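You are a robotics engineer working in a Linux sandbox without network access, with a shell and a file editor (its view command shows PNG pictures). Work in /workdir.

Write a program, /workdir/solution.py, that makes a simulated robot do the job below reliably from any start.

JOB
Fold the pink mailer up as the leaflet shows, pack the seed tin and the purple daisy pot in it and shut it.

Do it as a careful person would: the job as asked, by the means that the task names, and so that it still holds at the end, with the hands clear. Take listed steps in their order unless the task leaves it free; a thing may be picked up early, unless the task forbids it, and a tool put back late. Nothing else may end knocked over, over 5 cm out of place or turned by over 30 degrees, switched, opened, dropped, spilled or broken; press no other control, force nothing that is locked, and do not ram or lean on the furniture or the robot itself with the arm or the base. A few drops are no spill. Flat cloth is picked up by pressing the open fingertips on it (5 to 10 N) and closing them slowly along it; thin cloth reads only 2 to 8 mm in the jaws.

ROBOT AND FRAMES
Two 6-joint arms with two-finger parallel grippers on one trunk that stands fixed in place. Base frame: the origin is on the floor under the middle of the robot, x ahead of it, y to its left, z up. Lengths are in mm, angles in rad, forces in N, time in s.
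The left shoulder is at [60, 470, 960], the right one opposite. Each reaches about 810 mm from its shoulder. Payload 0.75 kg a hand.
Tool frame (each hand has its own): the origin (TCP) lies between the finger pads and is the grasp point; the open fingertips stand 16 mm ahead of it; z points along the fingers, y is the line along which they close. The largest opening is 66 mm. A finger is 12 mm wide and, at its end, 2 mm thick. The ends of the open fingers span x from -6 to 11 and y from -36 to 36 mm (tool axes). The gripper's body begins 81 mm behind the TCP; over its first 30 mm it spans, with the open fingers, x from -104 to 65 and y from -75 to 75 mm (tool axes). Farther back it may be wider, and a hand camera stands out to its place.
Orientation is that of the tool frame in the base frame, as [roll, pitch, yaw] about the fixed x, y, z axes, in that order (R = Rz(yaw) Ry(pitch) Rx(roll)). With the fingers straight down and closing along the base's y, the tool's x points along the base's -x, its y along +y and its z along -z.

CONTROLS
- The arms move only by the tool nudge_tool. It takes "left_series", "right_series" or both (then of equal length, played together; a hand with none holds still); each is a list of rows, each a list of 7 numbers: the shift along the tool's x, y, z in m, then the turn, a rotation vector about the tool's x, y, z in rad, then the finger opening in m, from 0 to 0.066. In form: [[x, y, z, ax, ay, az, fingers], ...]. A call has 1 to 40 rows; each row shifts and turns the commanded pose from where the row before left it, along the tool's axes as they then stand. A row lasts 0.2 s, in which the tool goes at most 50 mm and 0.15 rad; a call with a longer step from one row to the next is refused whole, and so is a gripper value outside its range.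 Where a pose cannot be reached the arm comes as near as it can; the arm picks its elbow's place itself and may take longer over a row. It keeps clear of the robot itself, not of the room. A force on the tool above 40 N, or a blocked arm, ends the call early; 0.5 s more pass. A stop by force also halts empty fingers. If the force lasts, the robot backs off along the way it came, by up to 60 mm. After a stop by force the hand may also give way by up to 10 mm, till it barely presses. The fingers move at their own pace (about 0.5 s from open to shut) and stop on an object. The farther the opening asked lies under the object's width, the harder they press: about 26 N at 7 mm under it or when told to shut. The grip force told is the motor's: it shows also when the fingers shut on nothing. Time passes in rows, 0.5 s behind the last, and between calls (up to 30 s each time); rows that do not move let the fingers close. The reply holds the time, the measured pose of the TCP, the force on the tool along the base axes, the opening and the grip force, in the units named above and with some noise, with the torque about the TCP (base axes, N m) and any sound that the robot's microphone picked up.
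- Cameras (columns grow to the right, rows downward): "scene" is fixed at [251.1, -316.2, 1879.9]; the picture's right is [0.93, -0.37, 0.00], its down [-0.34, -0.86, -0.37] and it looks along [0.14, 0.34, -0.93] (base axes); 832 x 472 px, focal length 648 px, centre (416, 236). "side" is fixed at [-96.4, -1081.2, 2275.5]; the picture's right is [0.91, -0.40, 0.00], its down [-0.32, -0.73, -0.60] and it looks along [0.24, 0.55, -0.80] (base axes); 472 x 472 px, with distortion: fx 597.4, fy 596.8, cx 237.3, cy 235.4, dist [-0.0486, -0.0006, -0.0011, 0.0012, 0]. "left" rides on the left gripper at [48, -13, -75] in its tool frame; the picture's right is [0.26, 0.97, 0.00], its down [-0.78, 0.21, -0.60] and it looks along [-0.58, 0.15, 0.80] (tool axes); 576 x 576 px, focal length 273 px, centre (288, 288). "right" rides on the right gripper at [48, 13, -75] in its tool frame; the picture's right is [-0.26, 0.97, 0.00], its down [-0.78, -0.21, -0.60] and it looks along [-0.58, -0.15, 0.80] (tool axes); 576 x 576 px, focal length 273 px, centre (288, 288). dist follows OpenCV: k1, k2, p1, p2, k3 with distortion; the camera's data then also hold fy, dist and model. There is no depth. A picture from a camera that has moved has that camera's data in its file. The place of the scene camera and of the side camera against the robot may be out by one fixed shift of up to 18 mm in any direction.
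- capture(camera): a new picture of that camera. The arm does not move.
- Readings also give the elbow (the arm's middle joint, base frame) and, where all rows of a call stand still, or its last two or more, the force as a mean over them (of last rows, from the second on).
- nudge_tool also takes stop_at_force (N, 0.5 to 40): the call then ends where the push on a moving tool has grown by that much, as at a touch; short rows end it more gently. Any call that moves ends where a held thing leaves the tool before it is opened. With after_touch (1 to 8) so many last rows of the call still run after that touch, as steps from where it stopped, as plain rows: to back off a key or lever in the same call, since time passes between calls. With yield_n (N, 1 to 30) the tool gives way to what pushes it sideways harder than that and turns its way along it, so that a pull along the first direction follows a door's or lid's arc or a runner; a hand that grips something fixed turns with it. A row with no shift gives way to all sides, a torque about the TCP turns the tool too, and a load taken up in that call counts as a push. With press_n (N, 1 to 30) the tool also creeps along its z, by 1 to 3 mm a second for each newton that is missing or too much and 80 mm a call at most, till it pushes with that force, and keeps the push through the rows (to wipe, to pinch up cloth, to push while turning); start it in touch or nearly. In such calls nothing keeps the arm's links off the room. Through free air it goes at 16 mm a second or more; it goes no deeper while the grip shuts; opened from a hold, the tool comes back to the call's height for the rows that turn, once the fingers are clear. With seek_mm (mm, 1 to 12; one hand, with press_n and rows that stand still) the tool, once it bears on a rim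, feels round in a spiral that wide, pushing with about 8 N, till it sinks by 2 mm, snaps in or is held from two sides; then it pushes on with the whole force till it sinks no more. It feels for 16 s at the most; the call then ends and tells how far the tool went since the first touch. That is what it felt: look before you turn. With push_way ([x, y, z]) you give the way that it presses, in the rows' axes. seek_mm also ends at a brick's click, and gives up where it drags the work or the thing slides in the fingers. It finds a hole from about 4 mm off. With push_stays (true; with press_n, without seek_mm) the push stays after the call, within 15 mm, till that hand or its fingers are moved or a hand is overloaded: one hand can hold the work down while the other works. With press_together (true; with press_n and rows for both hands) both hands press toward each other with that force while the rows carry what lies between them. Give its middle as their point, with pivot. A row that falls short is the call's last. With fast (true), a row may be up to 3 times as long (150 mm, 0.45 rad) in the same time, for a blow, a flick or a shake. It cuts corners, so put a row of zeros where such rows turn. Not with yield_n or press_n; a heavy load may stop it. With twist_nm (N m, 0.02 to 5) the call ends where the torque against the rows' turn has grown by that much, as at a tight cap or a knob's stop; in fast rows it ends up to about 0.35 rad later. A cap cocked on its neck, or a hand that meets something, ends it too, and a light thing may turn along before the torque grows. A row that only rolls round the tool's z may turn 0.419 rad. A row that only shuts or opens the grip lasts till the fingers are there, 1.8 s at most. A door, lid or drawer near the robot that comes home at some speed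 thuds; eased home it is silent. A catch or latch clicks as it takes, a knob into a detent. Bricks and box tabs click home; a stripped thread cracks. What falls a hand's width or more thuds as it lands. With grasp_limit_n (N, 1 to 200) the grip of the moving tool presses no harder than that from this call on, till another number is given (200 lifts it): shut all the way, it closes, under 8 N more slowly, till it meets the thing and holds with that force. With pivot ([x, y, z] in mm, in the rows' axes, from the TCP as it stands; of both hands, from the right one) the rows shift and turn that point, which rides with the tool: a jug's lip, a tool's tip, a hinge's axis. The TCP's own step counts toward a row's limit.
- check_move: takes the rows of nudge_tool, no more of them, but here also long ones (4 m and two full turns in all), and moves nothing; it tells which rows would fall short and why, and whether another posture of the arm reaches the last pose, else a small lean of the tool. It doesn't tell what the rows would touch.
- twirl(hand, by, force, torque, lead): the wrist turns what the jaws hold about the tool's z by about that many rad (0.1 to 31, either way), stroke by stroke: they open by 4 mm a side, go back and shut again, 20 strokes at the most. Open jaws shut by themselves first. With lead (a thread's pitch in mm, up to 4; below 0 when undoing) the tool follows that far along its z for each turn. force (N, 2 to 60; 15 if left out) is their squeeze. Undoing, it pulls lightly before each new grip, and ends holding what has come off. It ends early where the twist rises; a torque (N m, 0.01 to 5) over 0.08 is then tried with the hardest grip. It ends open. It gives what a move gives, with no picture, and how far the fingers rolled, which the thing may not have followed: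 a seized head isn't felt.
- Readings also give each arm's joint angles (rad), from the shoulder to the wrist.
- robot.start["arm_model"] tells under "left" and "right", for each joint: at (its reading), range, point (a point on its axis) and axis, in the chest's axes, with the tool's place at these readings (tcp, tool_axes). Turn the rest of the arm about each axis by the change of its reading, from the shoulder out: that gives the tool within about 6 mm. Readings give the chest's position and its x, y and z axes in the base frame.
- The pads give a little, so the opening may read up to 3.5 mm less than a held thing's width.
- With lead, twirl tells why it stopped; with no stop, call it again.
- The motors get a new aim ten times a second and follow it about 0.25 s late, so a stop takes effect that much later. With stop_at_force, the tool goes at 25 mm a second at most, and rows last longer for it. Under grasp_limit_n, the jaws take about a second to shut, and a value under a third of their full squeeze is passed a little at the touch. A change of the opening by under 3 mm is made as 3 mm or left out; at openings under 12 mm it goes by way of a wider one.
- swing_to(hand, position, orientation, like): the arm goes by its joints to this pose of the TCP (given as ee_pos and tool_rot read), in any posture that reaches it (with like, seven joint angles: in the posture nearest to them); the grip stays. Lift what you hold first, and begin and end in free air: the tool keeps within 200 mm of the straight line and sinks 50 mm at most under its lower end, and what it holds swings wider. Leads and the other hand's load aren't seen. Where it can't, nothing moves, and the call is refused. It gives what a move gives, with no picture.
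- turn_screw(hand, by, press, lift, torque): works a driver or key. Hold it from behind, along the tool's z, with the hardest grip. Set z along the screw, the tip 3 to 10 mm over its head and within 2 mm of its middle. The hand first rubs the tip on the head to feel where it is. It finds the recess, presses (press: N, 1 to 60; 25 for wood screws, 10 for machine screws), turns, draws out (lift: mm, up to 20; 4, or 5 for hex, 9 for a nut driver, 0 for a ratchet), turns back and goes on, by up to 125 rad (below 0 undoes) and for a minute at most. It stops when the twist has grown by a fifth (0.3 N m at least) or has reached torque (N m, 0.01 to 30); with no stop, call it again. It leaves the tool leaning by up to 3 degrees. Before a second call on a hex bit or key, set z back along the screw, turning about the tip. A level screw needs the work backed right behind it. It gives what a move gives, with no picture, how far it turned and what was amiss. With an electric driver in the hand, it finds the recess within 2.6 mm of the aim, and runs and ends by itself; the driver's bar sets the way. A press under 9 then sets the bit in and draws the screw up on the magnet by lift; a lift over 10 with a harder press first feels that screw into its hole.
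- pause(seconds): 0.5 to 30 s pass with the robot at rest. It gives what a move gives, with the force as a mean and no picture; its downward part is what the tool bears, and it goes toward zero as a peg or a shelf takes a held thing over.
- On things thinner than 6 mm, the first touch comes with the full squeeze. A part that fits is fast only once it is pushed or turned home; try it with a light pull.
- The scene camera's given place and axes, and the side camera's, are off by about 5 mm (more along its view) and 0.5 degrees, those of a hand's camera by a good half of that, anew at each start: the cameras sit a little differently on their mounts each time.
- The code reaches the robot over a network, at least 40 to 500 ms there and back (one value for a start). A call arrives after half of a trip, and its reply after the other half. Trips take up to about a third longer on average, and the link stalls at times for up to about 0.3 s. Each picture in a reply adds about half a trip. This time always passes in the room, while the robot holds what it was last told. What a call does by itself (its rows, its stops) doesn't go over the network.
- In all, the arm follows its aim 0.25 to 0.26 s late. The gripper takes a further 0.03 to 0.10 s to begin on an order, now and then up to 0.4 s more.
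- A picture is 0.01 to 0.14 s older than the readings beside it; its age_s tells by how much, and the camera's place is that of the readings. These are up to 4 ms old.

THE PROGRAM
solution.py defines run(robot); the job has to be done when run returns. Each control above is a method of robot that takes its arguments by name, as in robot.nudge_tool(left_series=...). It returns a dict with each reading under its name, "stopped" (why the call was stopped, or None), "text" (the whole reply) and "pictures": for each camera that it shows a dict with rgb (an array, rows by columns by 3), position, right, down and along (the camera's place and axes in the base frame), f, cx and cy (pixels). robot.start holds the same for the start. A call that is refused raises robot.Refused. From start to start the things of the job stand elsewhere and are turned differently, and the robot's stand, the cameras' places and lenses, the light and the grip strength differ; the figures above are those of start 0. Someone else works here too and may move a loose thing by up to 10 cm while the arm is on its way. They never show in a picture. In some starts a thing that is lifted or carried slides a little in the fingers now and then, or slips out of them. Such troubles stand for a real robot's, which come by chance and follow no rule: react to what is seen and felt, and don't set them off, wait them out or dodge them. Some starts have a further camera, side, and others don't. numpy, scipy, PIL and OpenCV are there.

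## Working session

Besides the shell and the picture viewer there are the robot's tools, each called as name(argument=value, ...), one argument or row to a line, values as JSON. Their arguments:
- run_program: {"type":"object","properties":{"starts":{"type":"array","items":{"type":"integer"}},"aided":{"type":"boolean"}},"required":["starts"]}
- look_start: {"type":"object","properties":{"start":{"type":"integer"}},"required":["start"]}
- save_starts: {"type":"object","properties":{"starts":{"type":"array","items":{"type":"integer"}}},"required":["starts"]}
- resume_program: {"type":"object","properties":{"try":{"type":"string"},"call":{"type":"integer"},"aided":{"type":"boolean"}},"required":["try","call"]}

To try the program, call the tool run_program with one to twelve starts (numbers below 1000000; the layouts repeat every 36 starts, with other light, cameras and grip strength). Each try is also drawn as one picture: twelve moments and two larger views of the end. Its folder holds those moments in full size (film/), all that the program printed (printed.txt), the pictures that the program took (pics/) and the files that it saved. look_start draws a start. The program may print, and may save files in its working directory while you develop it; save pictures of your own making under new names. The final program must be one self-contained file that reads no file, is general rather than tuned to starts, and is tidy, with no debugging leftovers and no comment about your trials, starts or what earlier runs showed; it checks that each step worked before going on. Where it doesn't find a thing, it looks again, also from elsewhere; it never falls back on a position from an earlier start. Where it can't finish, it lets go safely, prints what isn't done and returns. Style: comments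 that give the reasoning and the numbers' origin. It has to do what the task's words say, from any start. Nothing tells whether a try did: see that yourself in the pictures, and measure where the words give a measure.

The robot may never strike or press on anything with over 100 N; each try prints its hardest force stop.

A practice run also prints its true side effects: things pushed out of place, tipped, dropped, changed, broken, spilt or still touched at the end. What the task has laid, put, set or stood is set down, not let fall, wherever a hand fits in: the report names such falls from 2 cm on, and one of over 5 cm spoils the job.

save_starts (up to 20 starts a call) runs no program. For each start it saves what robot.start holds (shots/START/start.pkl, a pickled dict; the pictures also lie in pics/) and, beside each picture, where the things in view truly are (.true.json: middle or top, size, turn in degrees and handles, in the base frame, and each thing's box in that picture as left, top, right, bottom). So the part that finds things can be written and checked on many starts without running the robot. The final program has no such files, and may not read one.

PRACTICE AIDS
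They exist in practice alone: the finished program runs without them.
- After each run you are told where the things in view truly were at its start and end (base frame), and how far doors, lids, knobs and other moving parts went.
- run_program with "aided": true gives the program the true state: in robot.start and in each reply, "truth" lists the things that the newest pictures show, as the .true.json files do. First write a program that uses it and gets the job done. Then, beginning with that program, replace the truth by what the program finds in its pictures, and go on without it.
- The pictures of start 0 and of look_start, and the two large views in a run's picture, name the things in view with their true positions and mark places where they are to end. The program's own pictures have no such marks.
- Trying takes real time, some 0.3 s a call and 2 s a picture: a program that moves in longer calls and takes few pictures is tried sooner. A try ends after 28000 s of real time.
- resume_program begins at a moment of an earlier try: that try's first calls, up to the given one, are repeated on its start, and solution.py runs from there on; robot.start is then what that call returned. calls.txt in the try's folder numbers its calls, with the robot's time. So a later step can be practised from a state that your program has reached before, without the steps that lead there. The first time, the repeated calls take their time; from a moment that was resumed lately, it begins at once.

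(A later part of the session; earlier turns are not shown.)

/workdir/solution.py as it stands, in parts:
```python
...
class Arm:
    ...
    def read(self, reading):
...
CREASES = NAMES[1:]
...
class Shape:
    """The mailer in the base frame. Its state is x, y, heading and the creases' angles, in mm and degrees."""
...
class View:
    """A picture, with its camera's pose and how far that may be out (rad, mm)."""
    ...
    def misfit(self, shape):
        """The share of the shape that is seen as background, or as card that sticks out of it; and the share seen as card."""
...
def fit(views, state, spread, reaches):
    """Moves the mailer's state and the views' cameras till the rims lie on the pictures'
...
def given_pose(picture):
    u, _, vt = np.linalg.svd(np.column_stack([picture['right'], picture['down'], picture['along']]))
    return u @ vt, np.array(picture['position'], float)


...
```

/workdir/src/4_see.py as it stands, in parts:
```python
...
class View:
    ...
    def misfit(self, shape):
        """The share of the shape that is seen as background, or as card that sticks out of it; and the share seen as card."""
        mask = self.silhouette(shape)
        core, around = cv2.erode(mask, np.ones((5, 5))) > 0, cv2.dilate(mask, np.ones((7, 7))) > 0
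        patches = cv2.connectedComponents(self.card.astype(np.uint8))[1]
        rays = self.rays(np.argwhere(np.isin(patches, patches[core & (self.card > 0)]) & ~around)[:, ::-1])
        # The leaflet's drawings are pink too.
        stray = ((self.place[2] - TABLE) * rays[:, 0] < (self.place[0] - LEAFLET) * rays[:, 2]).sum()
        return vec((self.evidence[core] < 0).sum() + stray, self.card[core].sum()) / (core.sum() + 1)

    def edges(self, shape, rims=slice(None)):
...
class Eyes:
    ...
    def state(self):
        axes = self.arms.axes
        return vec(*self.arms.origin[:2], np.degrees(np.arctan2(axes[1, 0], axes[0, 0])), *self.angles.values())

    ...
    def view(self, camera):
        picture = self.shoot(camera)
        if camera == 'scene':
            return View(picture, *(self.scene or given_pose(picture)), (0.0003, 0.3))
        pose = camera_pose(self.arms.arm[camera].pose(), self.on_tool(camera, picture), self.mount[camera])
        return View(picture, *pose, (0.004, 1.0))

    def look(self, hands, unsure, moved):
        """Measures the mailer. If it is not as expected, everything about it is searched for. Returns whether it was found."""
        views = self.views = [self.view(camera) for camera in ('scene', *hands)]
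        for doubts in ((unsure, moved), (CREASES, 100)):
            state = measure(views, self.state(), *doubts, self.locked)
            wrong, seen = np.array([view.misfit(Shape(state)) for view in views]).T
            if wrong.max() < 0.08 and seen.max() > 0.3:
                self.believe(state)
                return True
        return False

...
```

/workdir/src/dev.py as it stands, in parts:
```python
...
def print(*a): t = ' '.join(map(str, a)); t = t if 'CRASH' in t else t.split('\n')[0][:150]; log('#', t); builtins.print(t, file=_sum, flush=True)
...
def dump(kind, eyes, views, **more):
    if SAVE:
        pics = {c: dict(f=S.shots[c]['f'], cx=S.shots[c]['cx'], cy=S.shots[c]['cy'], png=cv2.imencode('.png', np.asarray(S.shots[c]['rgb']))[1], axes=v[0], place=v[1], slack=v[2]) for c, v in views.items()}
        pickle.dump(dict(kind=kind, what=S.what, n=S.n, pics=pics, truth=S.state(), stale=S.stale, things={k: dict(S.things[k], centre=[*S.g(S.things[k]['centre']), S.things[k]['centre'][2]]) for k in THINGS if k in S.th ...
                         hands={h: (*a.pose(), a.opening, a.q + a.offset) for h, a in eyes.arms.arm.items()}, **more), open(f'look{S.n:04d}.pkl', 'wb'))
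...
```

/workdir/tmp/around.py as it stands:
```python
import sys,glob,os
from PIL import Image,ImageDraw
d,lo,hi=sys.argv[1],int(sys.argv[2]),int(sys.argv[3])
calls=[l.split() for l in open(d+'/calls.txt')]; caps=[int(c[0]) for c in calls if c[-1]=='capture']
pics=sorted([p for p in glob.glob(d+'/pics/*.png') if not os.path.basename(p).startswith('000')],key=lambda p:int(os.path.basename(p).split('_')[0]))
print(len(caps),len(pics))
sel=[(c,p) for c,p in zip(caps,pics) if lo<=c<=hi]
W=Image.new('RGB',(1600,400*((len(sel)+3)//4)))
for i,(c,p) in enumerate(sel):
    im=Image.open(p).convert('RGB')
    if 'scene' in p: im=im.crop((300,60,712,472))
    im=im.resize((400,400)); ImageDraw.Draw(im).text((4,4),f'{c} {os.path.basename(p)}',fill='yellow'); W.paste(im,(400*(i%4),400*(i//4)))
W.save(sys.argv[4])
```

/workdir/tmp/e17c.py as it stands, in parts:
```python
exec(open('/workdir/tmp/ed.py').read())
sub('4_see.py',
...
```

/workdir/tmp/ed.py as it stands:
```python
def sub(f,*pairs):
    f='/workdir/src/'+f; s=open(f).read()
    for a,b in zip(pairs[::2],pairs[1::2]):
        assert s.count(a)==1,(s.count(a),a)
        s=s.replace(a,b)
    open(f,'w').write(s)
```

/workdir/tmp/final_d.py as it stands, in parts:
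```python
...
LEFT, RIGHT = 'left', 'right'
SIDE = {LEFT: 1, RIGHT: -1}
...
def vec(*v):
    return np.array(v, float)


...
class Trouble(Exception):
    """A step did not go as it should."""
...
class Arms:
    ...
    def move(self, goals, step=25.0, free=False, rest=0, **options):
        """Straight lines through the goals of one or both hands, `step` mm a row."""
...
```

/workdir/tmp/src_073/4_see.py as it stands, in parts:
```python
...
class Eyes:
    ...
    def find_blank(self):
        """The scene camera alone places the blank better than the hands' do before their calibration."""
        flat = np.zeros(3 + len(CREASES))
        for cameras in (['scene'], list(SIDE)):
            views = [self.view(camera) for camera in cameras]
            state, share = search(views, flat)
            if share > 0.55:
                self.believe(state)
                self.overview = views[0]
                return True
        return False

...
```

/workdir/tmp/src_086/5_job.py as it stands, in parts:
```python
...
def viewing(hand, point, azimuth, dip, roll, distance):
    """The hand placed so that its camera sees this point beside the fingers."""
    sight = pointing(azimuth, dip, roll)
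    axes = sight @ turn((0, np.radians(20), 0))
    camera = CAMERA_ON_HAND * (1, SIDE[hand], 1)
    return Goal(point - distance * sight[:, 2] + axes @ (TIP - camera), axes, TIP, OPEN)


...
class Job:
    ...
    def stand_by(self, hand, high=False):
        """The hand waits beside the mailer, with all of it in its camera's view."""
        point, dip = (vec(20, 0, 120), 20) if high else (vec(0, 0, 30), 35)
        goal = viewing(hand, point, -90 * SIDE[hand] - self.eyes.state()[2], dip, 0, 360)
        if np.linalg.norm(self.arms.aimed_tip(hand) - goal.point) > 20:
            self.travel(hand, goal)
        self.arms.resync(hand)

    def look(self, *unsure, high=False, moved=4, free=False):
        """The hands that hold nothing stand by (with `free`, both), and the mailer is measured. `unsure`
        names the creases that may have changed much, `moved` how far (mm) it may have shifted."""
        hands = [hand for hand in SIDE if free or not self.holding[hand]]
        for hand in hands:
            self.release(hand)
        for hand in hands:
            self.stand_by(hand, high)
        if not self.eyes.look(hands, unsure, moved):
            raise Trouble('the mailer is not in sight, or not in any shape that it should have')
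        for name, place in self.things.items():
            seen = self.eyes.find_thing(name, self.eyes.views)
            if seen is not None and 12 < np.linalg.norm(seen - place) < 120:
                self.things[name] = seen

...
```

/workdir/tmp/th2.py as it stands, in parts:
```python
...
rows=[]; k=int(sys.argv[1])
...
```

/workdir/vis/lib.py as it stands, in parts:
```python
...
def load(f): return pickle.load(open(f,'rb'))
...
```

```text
truly, at the start (base frame, mm): pink mailer middle [385.0, 114.0, 741.0], turned -59.0 degrees; seed tin middle [303.0, -198.0, 749.0], turned -172.0 degrees; pink mailer inside top [388.0, 116.0, 743.0], turned -59.0 degrees; purple daisy pot middle [583.0, -173.0, 758.0], turned 171.0 degrees; pink mailer front wall middle [311.0, 70.0, 741.0], turned to 0.0 degrees (shut 90.0, open 0.0); pink mailer left front ear middle [259.0, 159.0, 741.0], turned to -0.0 degrees (shut 90.0, open 0.0); pink mailer left outer wall middle [325.0, 214.0, 741.0], turned to -0.0 degrees (shut 90.0, open 0.0); pink mailer left wall top middle [307.0, 244.0, 741.0], turned to 0.0 degrees (shut 90.0, open 0.0); pink mailer right front ear middle [366.0, -18.0, 741.0], turned to -0.0 degrees (shut 90.0, open 0.0); pink mailer left inner wall middle [289.0, 275.0, 741.0], turned to 0.0 degrees (shut 90.0, open 0.0); pink mailer right outer wall middle [445.0, 15.0, 741.0], turned to -0.0 degrees (shut 90.0, open 0.0); pink mailer left back ear middle [404.0, 247.0, 741.0], turned to 0.0 degrees (shut 90.0, open 0.0); pink mailer back wall middle [459.0, 159.0, 741.0], turned to -0.0 degrees (shut 90.0, open 0.0); pink mailer right wall top middle [463.0, -16.0, 741.0], turned to 0.0 degrees (shut 90.0, open 0.0); pink mailer right back ear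 middle [512.0, 69.0, 741.0], turned to 0.0 degrees (shut 90.0, open 0.0); pink mailer right inner wall middle [482.0, -46.0, 741.0], turned to 0.0 degrees (shut 90.0, open 0.0)
truly, at the end (base frame, mm): pink mailer middle [389.0, 13.0, 741.0], turned -94.0 degrees; seed tin middle [383.0, -2.0, 752.0], turned 172.0 degrees; pink mailer inside top [393.0, 13.0, 743.0], turned -94.0 degrees; purple daisy pot middle [412.0, 46.0, 761.0], turned 173.0 degrees; pink mailer right wall top middle [383.0, -67.0, 807.0], turned to 88.8 degrees (shut 90.0, open 0.0); pink mailer left wall top middle [395.0, 93.0, 806.0], turned to 93.4 degrees (shut 90.0, open 0.0); pink mailer right outer wall middle [382.0, -70.0, 774.0], turned to 89.6 degrees (shut 90.0, open 0.0); pink mailer right back ear middle [412.0, -69.0, 772.0], turned to 89.5 degrees (shut 90.0, open 0.0); pink mailer left outer wall middle [395.0, 96.0, 774.0], turned to 89.6 degrees (shut 90.0, open 0.0); pink mailer right lid wing middle [385.0, -58.0, 780.0], turned to 92.1 degrees (shut 90.0, open 0.0); pink mailer right inner wall middle [383.0, -63.0, 775.0], turned to 90.6 degrees (shut 90.0, open 0.0); pink mailer left lid wing middle [395.0, 83.0, 780.0], turned to 93.5 degrees (shut 90.0, open 0.0); pink mailer left inner wall middle [395.0, 89.0, 774.0], turned to 85.9 degrees (shut 90.0, open 0.0); pink mailer left front ear middle [364.0, 95.0, 773.0], turned to 90.0 degrees (shut 90.0, open 0.0); pink mailer left back ear middle [424.0, 90.0, 772.0], turned to 89.7 degrees (shut 90.0, open 0.0); pink mailer right front ear middle [352.0, -65.0, 773.0], turned to 89.9 degrees (shut 90.0, open 0.0)
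truly, parts that move: pink mailer front wall turns from 90 (shut) to 0 (open) degrees: 0 at the start, 0 to 143.6 on the way, 89.2 at the end; pink mailer left front ear turns from 90 (shut) to 0 (open) degrees: -0 at the start, -11.8 to 172 on the way, 90 at the end; pink mailer left outer wall turns from 90 (shut) to 0 (open) degrees: -0 at the start, -0.2 to 90.6 on the way, 89.6 at the end; pink mailer left wall top turns from 90 (shut) to 0 (open) degrees: 0 at the start, 0 to 94.8 on the way, 93.4 at the end; pink mailer right front ear turns from 90 (shut) to 0 (open) degrees: -0 at the start, -12.1 to 172 on the way, 89.9 at the end; pink mailer left inner wall turns from 90 (shut) to 0 (open) degrees: 0 at the start, 0 to 109.9 on the way, 85.9 at the end; pink mailer right outer wall turns from 90 (shut) to 0 (open) degrees: -0 at the start, -0.1 to 90.5 on the way, 89.6 at the end; pink mailer left back ear turns from 90 (shut) to 0 (open) degrees: 0 at the start, -15.7 to 172 on the way, 89.7 at the end
The mailer is folded, packed and shut.

start 3632: the program ran to its end; ended at 1243 s after 653 calls; force stops 0; side effects: none; picture: runs/087_start3632/film.png
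truly, at the start (base frame, mm): pink mailer middle [311.0, 166.0, 741.0], turned -85.0 degrees; seed tin middle [603.0, -82.0, 749.0], turned -54.0 degrees; pink mailer inside top [315.0, 167.0, 743.0], turned -85.0 degrees; purple daisy pot middle [406.0, -136.0, 758.0], turned -143.0 degrees; pink mailer left back ear middle [387.0, 277.0, 741.0], turned to 0.0 degrees (shut 90.0, open 0.0); pink mailer left outer wall middle [301.0, 282.0, 741.0], turned to -0.0 degrees (shut 90.0, open 0.0); pink mailer back wall middle [397.0, 174.0, 741.0], turned to -0.0 degrees (shut 90.0, open 0.0); pink mailer left wall top middle [298.0, 318.0, 741.0], turned to 0.0 degrees (shut 90.0, open 0.0); pink mailer left lid wing middle [474.0, 277.0, 741.0], turned to 0.0 degrees (shut 90.0, open 0.0); pink mailer right inner wall middle [327.0, -20.0, 741.0], turned to 0.0 degrees (shut 90.0, open 0.0); pink mailer left inner wall middle [295.0, 353.0, 741.0], turned to 0.0 degrees (shut 90.0, open 0.0); pink mailer lid middle [482.0, 181.0, 741.0], turned to -0.0 degrees (shut 90.0, open 0.0); pink mailer right wall top middle [324.0, 15.0, 741.0], turned to 0.0 degrees (shut 90.0, open 0.0); pink mailer left front ear middle [217.0, 262.0, 741.0], turned to -0.0 degrees (shut 90.0, open 0.0); pink mailer right outer wall middle [321.0, 51.0, 741.0], turned to -0.0 degrees (shut 90.0, open 0.0); pink mailer front wall middle [225.0, 159.0, 741.0], turned to 0.0 degrees (shut 90.0, open 0.0)
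truly, at the end (base frame, mm): pink mailer middle [389.0, 21.0, 741.0], turned -92.0 degrees; seed tin middle [387.0, 3.0, 752.0], turned -64.0 degrees; pink mailer inside top [393.0, 21.0, 743.0], turned -92.0 degrees; purple daisy pot middle [408.0, 50.0, 761.0], turned -135.0 degrees; pink mailer left wall top middle [392.0, 101.0, 806.0], turned to 93.5 degrees (shut 90.0, open 0.0); pink mailer right wall top middle [386.0, -59.0, 806.0], turned to 92.8 degrees (shut 90.0, open 0.0); pink mailer left outer wall middle [393.0, 105.0, 774.0], turned to 89.6 degrees (shut 90.0, open 0.0); pink mailer right outer wall middle [386.0, -62.0, 774.0], turned to 89.6 degrees (shut 90.0, open 0.0); pink mailer left lid wing middle [393.0, 92.0, 780.0], turned to 93.8 degrees (shut 90.0, open 0.0); pink mailer right back ear middle [416.0, -60.0, 772.0], turned to 89.5 degrees (shut 90.0, open 0.0); pink mailer right lid wing middle [388.0, -50.0, 780.0], turned to 91.9 degrees (shut 90.0, open 0.0); pink mailer left inner wall middle [392.0, 98.0, 774.0], turned to 85.8 degrees (shut 90.0, open 0.0); pink mailer left back ear middle [422.0, 100.0, 772.0], turned to 89.5 degrees (shut 90.0, open 0.0); pink mailer right inner wall middle [386.0, -55.0, 774.0], turned to 86.5 degrees (shut 90.0, open 0.0); pink mailer left front ear middle [362.0, 103.0, 773.0], turned to 89.5 degrees (shut 90.0, open 0.0); pink mailer right front ear middle [356.0, -58.0, 773.0], turned to 89.5 degrees (shut 90.0, open 0.0)
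truly, parts that move: pink mailer left back ear turns from 90 (shut) to 0 (open) degrees: 0 at the start, -17.4 to 172 on the way, 89.5 at the end; pink mailer left outer wall turns from 90 (shut) to 0 (open) degrees: -0 at the start, -0.3 to 90.5 on the way, 89.6 at the end; pink mailer back wall turns from 90 (shut) to 0 (open) degrees: -0 at the start, -0 to 149 on the way, 90.3 at the end; pink mailer left wall top turns from 90 (shut) to 0 (open) degrees: 0 at the start, 0 to 97.6 on the way, 93.5 at the end; pink mailer left lid wing turns from 90 (shut) to 0 (open) degrees: 0 at the start, -4.8 to 172 on the way, 93.8 at the end; pink mailer right inner wall turns from 90 (shut) to 0 (open) degrees: 0 at the start, 0 to 110.4 on the way, 86.5 at the end; pink mailer left inner wall turns from 90 (shut) to 0 (open) degrees: 0 at the start, 0 to 109.5 on the way, 85.8 at the end; pink mailer lid turns from 90 (shut) to 0 (open) degrees: -0 at the start, -9.2 to 91.4 on the way, 91.4 at the end
The mailer is folded, packed and shut.
```

```bash
cd /workdir; awk 'NR%12==0' tmp/mon.txt | cut -c1-120; tail -45 runs/087_start3618/calls.txt | awk '{printf "%s %s %s;", $1,$2,substr($4,1,5)}'; echo; python3 tmp/around.py runs/087_start3618 555 580 tmp/a1.png; ls runs/087_start3618/pics | grep png | tail -34 | tr '\n' ' '
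```

```text
555 1013.2 captu;556 1013.4 captu;557 1017.6 nudge;558 1019.4 nudge;559 1027.1 nudge;560 1027.2 captu;561 1027.3 captu;562 1027.5 captu;563 1036.3 nudge;564 1037.7 nudge;565 1038.5 nudge;566 1039.9 nudge;567 1041.3 nudge;568 1043.0 nudge;569 1043.1 captu;570 1043.3 captu;571 1047.4 nudge;572 1049.2 nudge;573 1057.1 nudge;574 1057.2 captu;575 1057.4 captu;576 1057.6 captu;577 1066.5 nudge;578 1068.0 nudge;579 1068.8 nudge;580 1070.2 nudge;581 1071.6 nudge;582 1073.5 nudge;583 1073.5 captu;584 1073.7 captu;585 1077.9 nudge;586 1079.8 nudge;587 1087.6 nudge;588 1087.7 captu;589 1087.9 captu;590 1088.1 captu;591 1090.7 captu;592 1090.9 captu;593 1091.1 captu;594 1094.0 captu;595 1094.2 captu;596 1094.3 captu;597 1097.1 captu;598 1097.3 captu;599 1097.5 captu;
166 166
559_scene.png 560_left.png 561_right.png 565_scene.png 566_right.png 574_scene.png 575_right.png 579_scene.png 580_left.png 581_right.png 588_scene.png 589_left.png 593_scene.png 594_left.png 595_right.png 602_scene.png 603_left.png 607_scene.png 608_left.png 609_right.png 616_scene.png 617_left.png 621_scene.png 622_left.png 623_right.png 624_scene.png 625_left.png 626_right.png 627_scene.png 628_left.png 629_right.png 630_scene.png 631_left.png 632_right.png awk: fatal: cannot open file `tmp/mon.txt' for reading: No such file or directory
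```

View /workdir/tmp/a1.png

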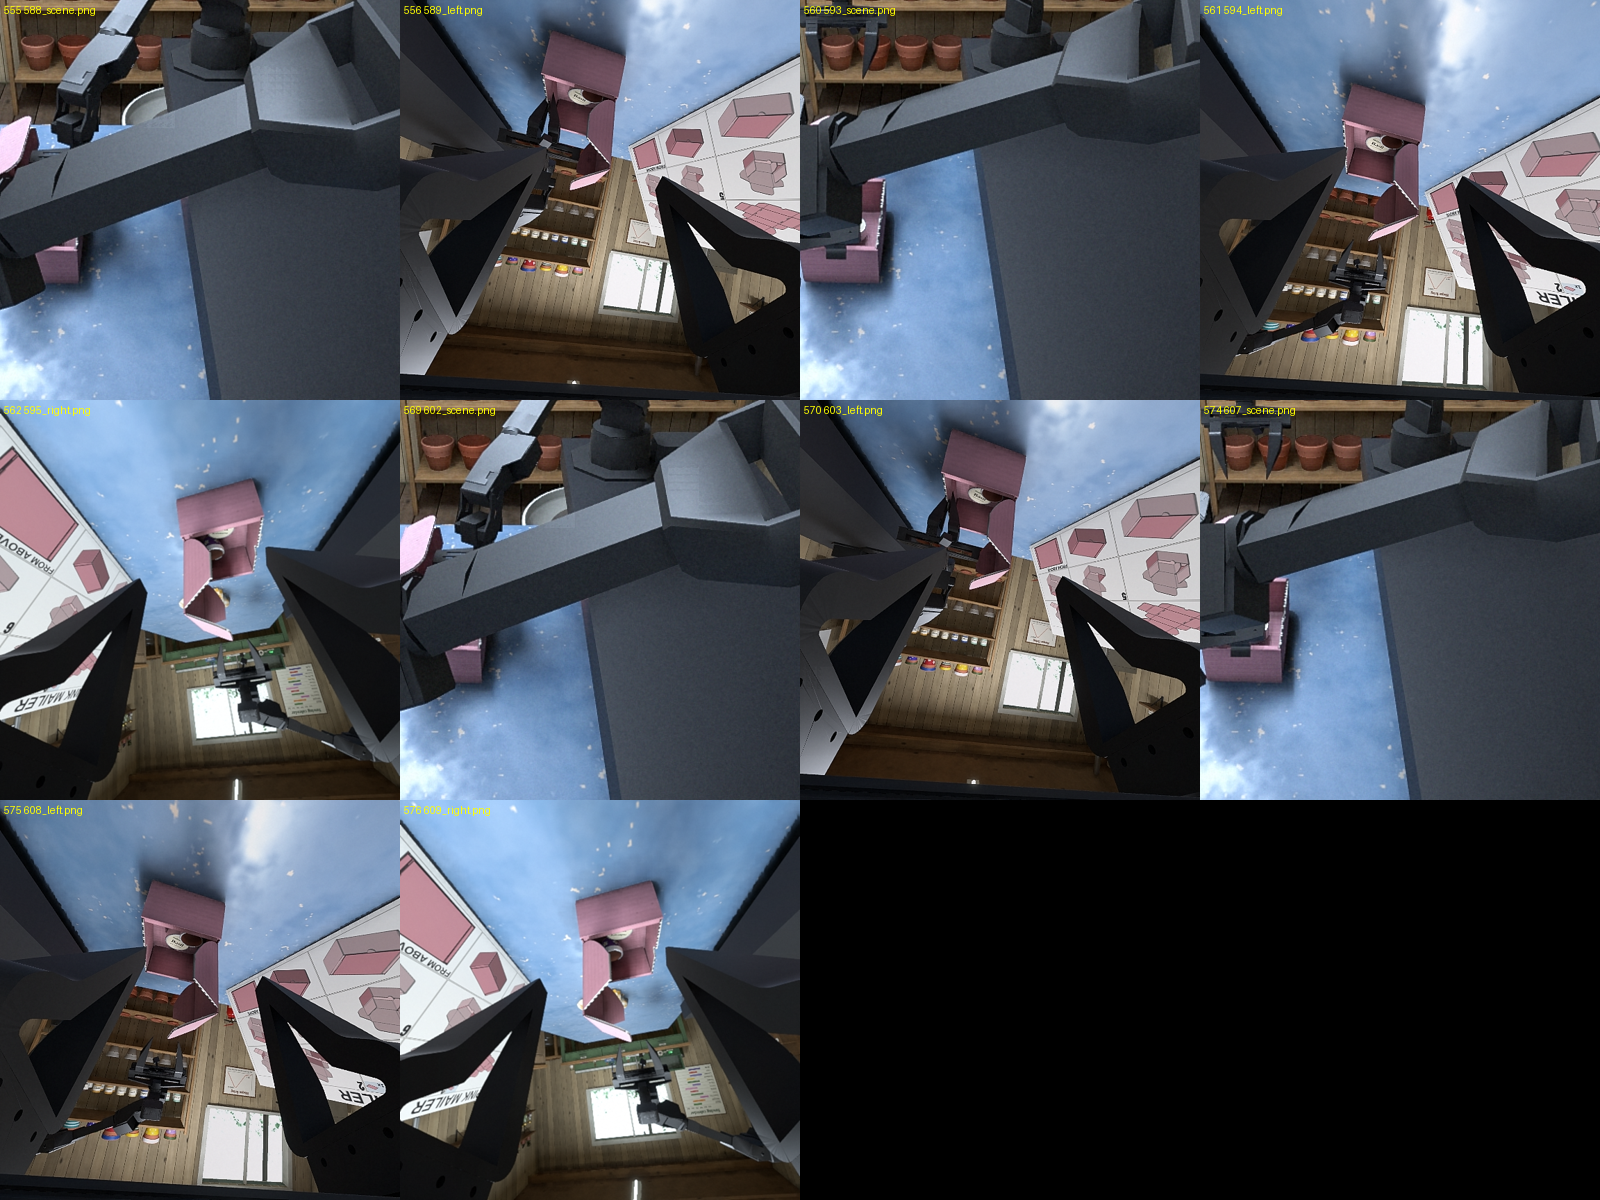

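```bash
cd /workdir; cat > tmp/ev.py <<'E'
import json,sys,numpy as np,cv2
from PIL import Image
M={'__name__':'x'}; exec(open(sys.argv[1]).read(),M); rows=[]
for f in sys.argv[2:]:
    p=json.load(open(f+'.json')); p['rgb']=np.array(Image.open(f+'.png').convert('RGB'))
    v=M['View'](p,*M['given_pose'](p),(0.004,1)); e=np.dstack([v.evidence>0,v.evidence==0,v.evidence<0]).astype(np.uint8)*np.uint8([255,90,200])
    rows.append(np.hstack([p['rgb'],e]))
Image.fromarray(np.vstack(rows)).save('tmp/ev.png')
E
python3 tmp/ev.py solution.py runs/087_start3618/pics/607_scene runs/087_start3618/pics/630_scene; cat runs/087_start3618/pics/630_scene.json; python3 - <<'E'
from PIL import Image; import numpy as np
im=np.array(Image.open('/workdir/runs/087_start3618/pics/630_scene.png').convert('RGB')).astype(float)
for x,y in ((330,220),(300,200),(260,200),(310,260),(400,190),(600,300),(420,400),(250,240)): print((x,y),im[y-3:y+4,x-3:x+4].mean((0,1)).round())
E
```

```text
{"position": [293.2, 647.1, 1340.3], "right": [-0.9999, -0.0118, 0.0], "down": [-0.0069, 0.5853, -0.8108], "along": [0.0096, -0.8107, -0.5853], "f": 556.7, "cx": 416.0, "cy": 236.0, "age_s": 0.044}(330, 220) [51. 56. 61.]
(300, 200) [56. 60. 66.]
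(260, 200) [ 82.  99. 120.]
(310, 260) [52. 57. 63.]
(400, 190) [ 88.  96. 107.]
(600, 300) [56. 62. 72.]
(420, 400) [140. 176. 223.]
(250, 240) [54. 58. 64.]
```

View /workdir/tmp/ev.png

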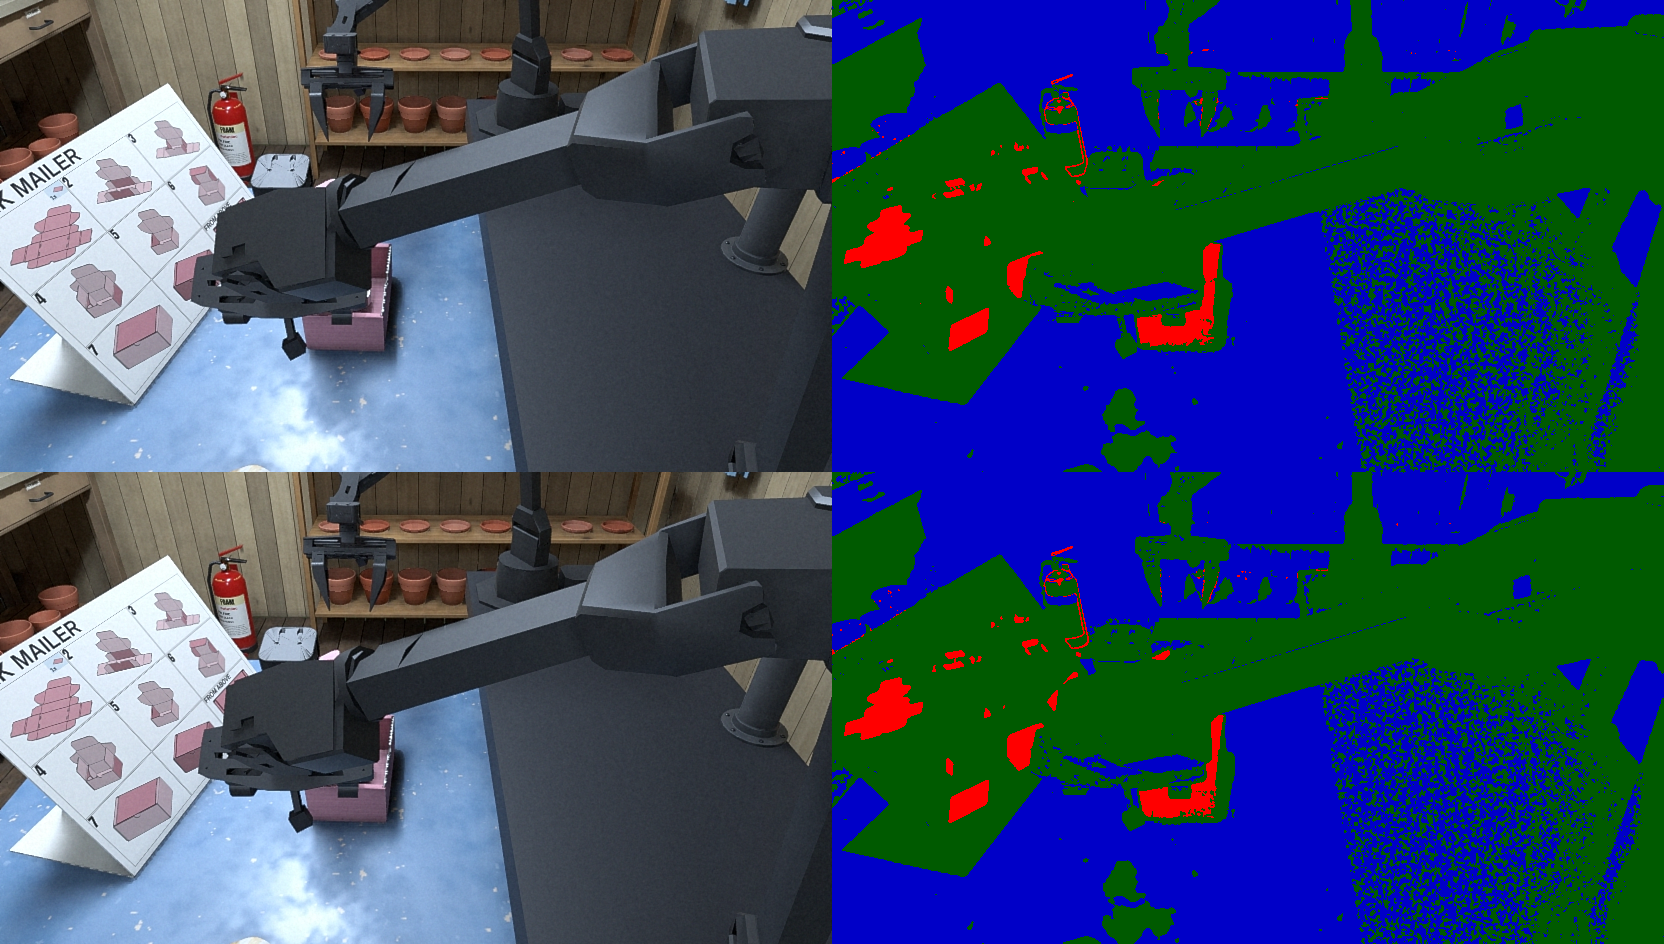

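```bash
cd /workdir; cat > tmp/t3618.py <<'E'
import json,sys,glob,numpy as np
from PIL import Image
M={'__name__':'x'}; exec(open('solution.py').read(),M); globals().update({k:v for k,v in M.items() if k!='__name__'})
np.set_printoptions(precision=3,suppress=True,linewidth=200)
D='runs/087_start3618/pics/'
def load(n):
    p=json.load(open(D+n+'.json')); p['rgb']=np.array(Image.open(D+n+'.png').convert('RGB')); return p
names=sorted(f.split('/')[-1][:-4] for f in glob.glob(D+'*_scene.png'))
p=load(names[2]); v=View(p,*given_pose(p),(0.01,12)); st=np.r_[236,3,-8,np.zeros(len(CREASES))]; print(names[2],fit([v],st,0*st,(20,14,10,6,4,3,2,2))[1]); scene=(v.axes,v.place)
a=dict.fromkeys(CREASES,90.); a.update({'lid':-6.9,'tuck':66.5,'left wing':47,'right wing':46}); st=np.r_[383,18,-2,list(a.values())]
for trio in (('621_scene','622_left','623_right'),('630_scene','631_left','632_right')):
    vs=[View(load(trio[0]),*scene,(0.0003,0.3))]
    for n in trio[1:]:
        p=load(n); v=View(p,*given_pose(p),(0.1,25)); fit([v],st,0*st,(50,40,30,20,12,8,5,3,2,2)); vs.append(v)
    print(trio,[v.misfit(Shape(st)) for v in vs])
E
python3 tmp/t3618.py; cat > tmp/stats.py <<'E'
import sys,glob,pickle,numpy as np,cv2
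from multiprocessing import Pool
M={'__name__':'x'}; exec(open('solution.py').read(),M)
def job(f):
    d=pickle.load(open(f,'rb'))
    if d['kind']!='look' or d['truth'] is None or d['what']=='find the mailer': return []
    views={c:M['View'](dict(p,rgb=cv2.imdecode(p['png'],1)),p['axes'],p['place'],p['slack']) for c,p in d['pics'].items()}
    M['fit'](list(views.values()),d['after'],0*d['after'],(8,6,4,3,2))
    return [(f,c,*v.misfit(M['Shape'](d['after']))) for c,v in views.items()]
if __name__=='__main__':
    F=sorted(f for r in sys.argv[1].split(',') for f in glob.glob(f'runs/{r}_start*/look*.pkl'))
    with Pool(2) as P: R=[x for r in P.map(job,F,8) for x in r]
    pickle.dump(R,open('tmp/stats.pkl','wb'))
    for cam in ('scene','left','right'):
        A=np.array([r[2:] for r in R if r[1]==cam])
        for lo,hi in ((0,.15),(.15,.3),(.3,.5),(.5,.7),(.7,.85),(.85,1.01)):
            w=A[(A[:,1]>=lo)&(A[:,1]<hi),0]
            if len(w): print(cam,f'seen {lo}-{hi}',len(w),np.percentile(w,[50,90,99,100]).round(3))
    print([(r[0][5:],r[1],round(r[2],3),round(r[3],2)) for r in sorted(R,key=lambda r:-r[2])[:12]])
E
ls -d runs/*/look0* | cut -d/ -f2 | cut -d_ -f1 | uniq -c | tail -14 | tr '\n' ' '; export OMP_NUM_THREADS=1 OPENBLAS_NUM_THREADS=1; time python3 tmp/stats.py 080,081,082,083,086
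```

```text
037_scene 276
('621_scene', '622_left', '623_right') [array([0.081, 0.205]), array([0.  , 0.88]), array([0.003, 0.899])]
('630_scene', '631_left', '632_right') [array([0.085, 0.21 ]), array([0.   , 0.867]), array([0.004, 0.905])]
    136 068     258 070     390 071     252 072     458 073     567 074       9 075      22 076     876 077      31 079     965 080     351 082     260 083     633 086 scene seen 0.3-0.5 34 [0.001 0.006 0.018 0.018]
scene seen 0.5-0.7 233 [0.001 0.013 0.03  0.031]
scene seen 0.7-0.85 502 [0.    0.013 0.025 0.028]
scene seen 0.85-1.01 687 [0.    0.    0.005 0.01 ]
left seen 0.15-0.3 1 [0. 0. 0. 0.]
left seen 0.3-0.5 7 [0.002 0.003 0.003 0.003]
left seen 0.5-0.7 14 [0.001 0.008 0.011 0.011]
left seen 0.7-0.85 68 [0.002 0.008 0.018 0.02 ]
left seen 0.85-1.01 1037 [0.    0.008 0.014 0.03 ]
right seen 0.7-0.85 33 [0.002 0.006 0.009 0.009]
right seen 0.85-1.01 785 [0.    0.004 0.012 0.017]
[('080_start130/look0634.pkl', 'scene', np.float64(0.031), np.float64(0.67)), ('080_start130/look0643.pkl', 'scene', np.float64(0.031), np.float64(0.65)), ('086_start2011/look0548.pkl', 'scene', np.float64(0.03), np.float64(0.66)), ('080_start127/look0187.pkl', 'left', np.float64(0.03), np.float64(0.94)), ('086_start2011/look0623.pkl', 'scene', np.float64(0.03), np.float64(0.64)), ('086_start2011/look0539.pkl', 'scene', np.float64(0.029), np.float64(0.68)), ('086_start1109/look0616.pkl', 'left', np.float64(0.029), np.float64(0.89)), ('083_start1033/look0658.pkl', 'scene', np.float64(0.028), np.float64(0.77)), ('083_start1033/look0690.pkl', 'scene', np.float64(0.028), np.float64(0.76)), ('082_start1033/look0744.pkl', 'scene', np.float64(0.027), np.float64(0.77)), ('082_start1033/look0753.pkl', 'scene', np.float64(0.026), np.float64(0.77)), ('086_start2011/look0573.pkl',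 'scene', np.float64(0.026), np.float64(0.66))]
real	1m42.495s
user	3m8.767s
sys	0m5.925s
```

```bash
cd /workdir; grep -n 'stand_by\|eyes\.look\|\.misfit' src/*.py; python3 - <<'E'
import glob,json,numpy as np
S={}
for f in glob.glob('/workdir/shots/*/pics/*scene.json')+glob.glob('/workdir/runs/*_start*/pics/000_scene.json'):
    n=int(f.split('/')[3].split('start')[-1]); p=json.load(open(f)); S[n]=(*p['position'],np.degrees(np.arctan2(p['along'][1],p['along'][0])),np.degrees(np.arcsin(-p['along'][2])),p['f'])
A=np.array(list(S.values())); N=np.array(list(S)); print(len(A)); np.set_printoptions(precision=0,suppress=True,linewidth=200)
print(np.percentile(A,[0,5,25,50,75,95,100],axis=0))
for i in np.argsort(A[:,4])[:24]: print(N[i],N[i]%36,A[i])
E
```

```text
src/4_see.py:406:            wrong, seen = np.array([view.misfit(Shape(state)) for view in views]).T
src/5_job.py:93:    def stand_by(self, hand, high=False):
src/5_job.py:108:            self.stand_by(hand, high)
src/5_job.py:109:        if not self.eyes.look(hands, unsure, moved):
src/5_job.py:772:            self.eyes.look([], chain, 6)
src/5_job.py:844:        if not self.eyes.look([LEFT], (), 15):
src/dev.py:81:        if not (tag.endswith('settle') or tag.startswith('stand_by')): S.show(tag, tracks)
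133
[[ -68. -467. 1340. -168.   36.  379.]
 [  44. -343. 1659.  -83.   62.  417.]
 [ 131. -199. 1697.   -7.   69.  457.]
 [ 211.  -76. 1728.   21.   74.  515.]
 [ 285.   54. 1814.   60.   78.  648.]
 [ 492.  241. 2061.   81.   83.  648.]
 [ 823.  647. 2085.  173.   86.  648.]]
3618 18 [ 293.  647. 1340.  -89.   36.  557.]
18 18 [ 823.  255. 1456. -148.   48.  483.]
126 18 [ 746. -327. 1544.  143.   52.  506.]
54 18 [ 744. -297. 1544.  146.   52.  499.]
129 21 [  39. -336. 1814.   44.   59.  648.]
104 32 [ 131. -385. 1859.   60.   61.  648.]
115 7 [ 239. -467. 1856.   70.   61.  648.]
1063 19 [ 240. -467. 1876.   73.   62.  648.]
1051 7 [ 187. -418. 1859.   61.   64.  648.]
118 10 [ 235. -239. 1674.   63.   64.  648.]
12 12 [ 239. -326. 1717.   68.   65.  631.]
3627 27 [ 133. -423. 1855.   56.   65.  648.]
106 34 [  58.  165. 1666.  -34.   65.  521.]
117 9 [ 411. -353. 1902.   93.   66.  648.]
119 11 [ 432. -417. 1969.   93.   66.  648.]
132 24 [ 312. -289. 1672.   76.   67.  648.]
32 32 [ 327.  446. 1692.  -79.   67.  515.]
48 12 [ 313. -305. 1711.   79.   67.  648.]
30 30 [ -61.  230. 2035.  -31.   67.  648.]
57 21 [ 185. -167. 1662.   41.   67.  588.]
3603 3 [  59. -166. 1980.   38.   68.  648.]
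1 1 [ 254. -160. 1684.   61.   68.  613.]
3606 6 [ 170. -206. 1702.   62.   68.  625.]
5 5 [ -61.   30. 1993.  -12.   68.  648.]
```

```bash
cd /workdir; cp -r src tmp/src_087; cat > tmp/e.py <<'E'
exec(open('/workdir/tmp/ed.py').read())
sub('4_see.py',
"""        return vec((self.evidence[core] < 0).sum() + stray, self.card[core].sum()) / (core.sum() + 1)
""",
"""        # A hand in front of the mailer mirrors the blue table, with about a tenth of its area.
        wrong = (self.evidence[core] < 0).sum() + stray - 0.2 * (self.evidence[core] == 0).sum()
        return vec(wrong, self.card[core].sum()) / (core.sum() + 1)
""",
"    def look(self, hands, unsure, moved):", "    def look(self, cameras, unsure, moved):",
"[self.view(camera) for camera in ('scene', *hands)]", "[self.view(camera) for camera in cameras]",
"wrong.max() < 0.08", "wrong.max() < 0.07")
sub('5_job.py',
"""    def stand_by(self, hand, high=False):
        \"\"\"The hand waits beside the mailer, with all of it in its camera's view.\"\"\"
        point, dip = (vec(20, 0, 120), 20) if high else (vec(0, 0, 30), 35)
        goal = viewing(hand, point, -90 * SIDE[hand] - self.eyes.state()[2], dip, 0, 360)
""",
"""    def stand_by(self, hand, point, azimuth, dip, distance):
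        \"\"\"The hand waits beside the mailer, with all of it in its camera's view.\"\"\"
        goal = viewing(hand, point, -azimuth * SIDE[hand] - self.eyes.state()[2], dip, 0, distance)
""",
"""        for hand in hands:
            self.stand_by(hand, high)
        if not self.eyes.look(hands, unsure, moved):
            raise Trouble(""",
"""        point, dip = (vec(20, 0, 120), 20) if high else (vec(0, 0, 30), 35)
        # If the pictures make no sense, the hands look from elsewhere; at last without the scene camera, which can't move.
        for outlook, fixed in (((90, dip, 360), ['scene']), ((65, 45, 470), ['scene']), ((90, dip, 390), [])):
            for hand in hands:
                self.stand_by(hand, point, *outlook)
            if self.eyes.look(fixed + hands or ['scene'], unsure, moved):
                break
        else:
            raise Trouble(""",
"self.eyes.look([], chain, 6)", "self.eyes.look(['scene'], chain, 6)",
"self.eyes.look([LEFT], (), 15)", "self.eyes.look(['scene', LEFT], (), 15)")
E
python3 tmp/e.py; sed -n 90,122p src/5_job.py; sed -n 690,712p src/5_job.py; sed -n 505,690p src/5_job.py | grep -n 'self.look(' | wc -l
```

```text
            opening = [Goal(width=width), Goal(), Goal()] if width else []
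            self.move({hand: [Goal(push=(0, 0, 0)), *opening, *[Goal(self.arms.aimed_tip(hand) + step) for step in way_off]]})

    def stand_by(self, hand, point, azimuth, dip, distance):
        """The hand waits beside the mailer, with all of it in its camera's view."""
        goal = viewing(hand, point, -azimuth * SIDE[hand] - self.eyes.state()[2], dip, 0, distance)
        if np.linalg.norm(self.arms.aimed_tip(hand) - goal.point) > 20:
            self.travel(hand, goal)
        self.arms.resync(hand)

    def look(self, *unsure, high=False, moved=4, free=False):
        """The hands that hold nothing stand by (with `free`, both), and the mailer is measured. `unsure`
        names the creases that may have changed much, `moved` how far (mm) it may have shifted."""
        hands = [hand for hand in SIDE if free or not self.holding[hand]]
        for hand in hands:
            self.release(hand)
        point, dip = (vec(20, 0, 120), 20) if high else (vec(0, 0, 30), 35)
        # If the pictures make no sense, the hands look from elsewhere; at last without the scene camera, which can't move.
        for outlook, fixed in (((90, dip, 360), ['scene']), ((65, 45, 470), ['scene']), ((90, dip, 390), [])):
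            for hand in hands:
                self.stand_by(hand, point, *outlook)
            if self.eyes.look(fixed + hands or ['scene'], unsure, moved):
                break
        else:
            raise Trouble('the mailer is not in sight, or not in any shape that it should have')
        for name, place in self.things.items():
            seen = self.eyes.find_thing(name, self.eyes.views)
            if seen is not None and 12 < np.linalg.norm(seen - place) < 120:
                self.things[name] = seen

    def look_for(self, name):
        """While no camera shows the thing, the right hand looks down from one place after another.
        Returns its place, and its heading if it is the pot and lies on its side."""
        if now < 45:
            first, way = at(now, 22), [at(a) for a in (10, 25, 45, 70, 95, 120) if a > now]
            self.travel(hand, Goal(first.point + sided(hand, 0, 25, 15), first.axes, TIP, 0), way)
            self.move({hand: first}, free=True)
            self.settle(hand)
            self.move({hand: way}, step=6)
            self.move({hand: [at(100), at(80), at(60), at(45), at(45, 14)]})
            self.back_off(hand, 40)
            self.angles[ear] = 58
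        self.squeeze(hand, ear, 84 * end, 24)
        self.look(ear, wall)

    def swing_lid(self, *stations):
        """Takes the lid by its left wing through these angles of back wall, lid and wing."""
        self.hold_front(RIGHT)
        chain = ('back', 'lid', 'left wing')
        way = [wing_grip(LEFT, *angles, 20, (165, 100)) for angles in stations]
        self.grip(LEFT, 'lid wing', wing_grip(LEFT, *map(self.angles.get, chain), 20, (165, 100), 45), way)
        self.move({LEFT: way})
        self.back_off(LEFT, 55, 45)
        self.angles.update(zip(chain, stations[-1]))
        self.look(*chain, high=True)

6
```

save_starts(
  starts=[90,162,198,234,270,306,342,378,414,450,486,522,558,594,630,666,702,738,774,810],
)

```text
shots/90: start.pkl, pics/000_scene.true.json, pics/000_right.true.json, pics/000_left.true.json, pics/000_side.true.json
shots/162: start.pkl, pics/000_scene.true.json, pics/000_right.true.json, pics/000_left.true.json, pics/000_side.true.json
shots/198: start.pkl, pics/000_scene.true.json, pics/000_right.true.json, pics/000_left.true.json, pics/000_side.true.json
shots/234: start.pkl, pics/000_scene.true.json, pics/000_right.true.json, pics/000_left.true.json, pics/000_side.true.json
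shots/270: start.pkl, pics/000_scene.true.json, pics/000_right.true.json, pics/000_left.true.json, pics/000_side.true.json
shots/306: start.pkl, pics/000_scene.true.json, pics/000_right.true.json, pics/000_left.true.json, pics/000_side.true.json
shots/342: start.pkl, pics/000_scene.true.json, pics/000_right.true.json, pics/000_left.true.json, pics/000_side.true.json
shots/378: start.pkl, pics/000_scene.true.json, pics/000_right.true.json, pics/000_left.true.json, pics/000_side.true.json
shots/414: start.pkl, pics/000_scene.true.json, pics/000_right.true.json, pics/000_left.true.json, pics/000_side.true.json
shots/450: start.pkl, pics/000_scene.true.json, pics/000_right.true.json, pics/000_left.true.json, pics/000_side.true.json
shots/486: start.pkl, pics/000_scene.true.json, pics/000_right.true.json, pics/000_left.true.json, pics/000_side.true.json
shots/522: start.pkl, pics/000_scene.true.json, pics/000_right.true.json, pics/000_left.true.json, pics/000_side.true.json
shots/558: start.pkl, pics/000_scene.true.json, pics/000_right.true.json, pics/000_left.true.json, pics/000_side.true.json
shots/594: start.pkl, pics/000_scene.true.json, pics/000_right.true.json, pics/000_left.true.json, pics/000_side.true.json
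shots/630: start.pkl, pics/000_scene.true.json, pics/000_right.true.json, pics/000_left.true.json, pics/000_side.true.json
shots/666: start.pkl, pics/000_scene.true.json, pics/000_right.true.json, pics/000_left.true.json, pics/000_side.true.json
shots/702: start.pkl, pics/000_scene.true.json, pics/000_right.true.json, pics/000_left.true.json, pics/000_side.true.json
shots/738: start.pkl, pics/000_scene.true.json, pics/000_right.true.json, pics/000_left.true.json, pics/000_side.true.json
shots/774: start.pkl, pics/000_scene.true.json, pics/000_right.true.json, pics/000_left.true.json, pics/000_side.true.json
shots/810: start.pkl, pics/000_scene.true.json, pics/000_right.true.json, pics/000_left.true.json, pics/000_side.true.json
```

```bash
cd /workdir; python3 - <<'E'
import json,numpy as np
from PIL import Image,ImageDraw
N=[90,162,198,234,270,306,342,378,414,450,486,522,558,594,630,666,702,738,774,810]
W=Image.new('RGB',(1664,1180))
for i,n in enumerate(N):
    p=json.load(open(f'shots/{n}/pics/000_scene.json')); print(n,p['position'],round(np.degrees(np.arctan2(p['along'][1],p['along'][0]))),round(np.degrees(np.arcsin(-p['along'][2]))),p['f'],end=' | ')
    im=Image.open(f'shots/{n}/pics/000_scene.png').convert('RGB').resize((416,236)); ImageDraw.Draw(im).text((4,4),str(n),fill='yellow'); W.paste(im,(416*(i%4),236*(i//4)))
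W.save('tmp/l18.png')
E
```

```text
90 [296.0, 594.9, 1416.7] -90 42 543.3 | 162 [668.8, -379.6, 1577.9] 135 55 507.7 | 198 [292.0, 539.1, 1472.7] -90 47 531.8 | 234 [146.1, 635.6, 1338.3] -76 36 539.2 | 270 [91.5, -51.1, 1726.5] -24 78 442.2 | 306 [106.7, -195.1, 1689.3] 41 73 464.5 | 342 [134.3, -64.1, 1718.2] -12 79 433.3 | 378 [297.4, 458.0, 1554.2] -91 54 536.4 | 414 [156.7, 7.5, 1716.7] -21 82 468.2 | 450 [370.2, 615.0, 1370.0] -86 39 528.7 | 486 [784.0, -188.4, 1557.5] 162 52 530.0 | 522 [437.4, 477.4, 1517.9] -108 49 506.6 | 558 [764.3, 183.5, 1537.4] -150 55 464.3 | 594 [817.1, -135.5, 1561.5] 176 52 518.3 | 630 [948.8, -559.7, 1724.6] 139 46 648.4 | 666 [361.9, -221.2, 2060.3] 107 82 648.4 | 702 [854.7, 350.4, 1353.0] -143 40 523.3 | 738 [269.9, 604.2, 1400.7] -83 41 527.0 | 774 [121.6, -65.2, 1727.5] -16 77 393.4 | 810 [94.5, -27.5, 1706.8] -23 77 430.6 | 
```

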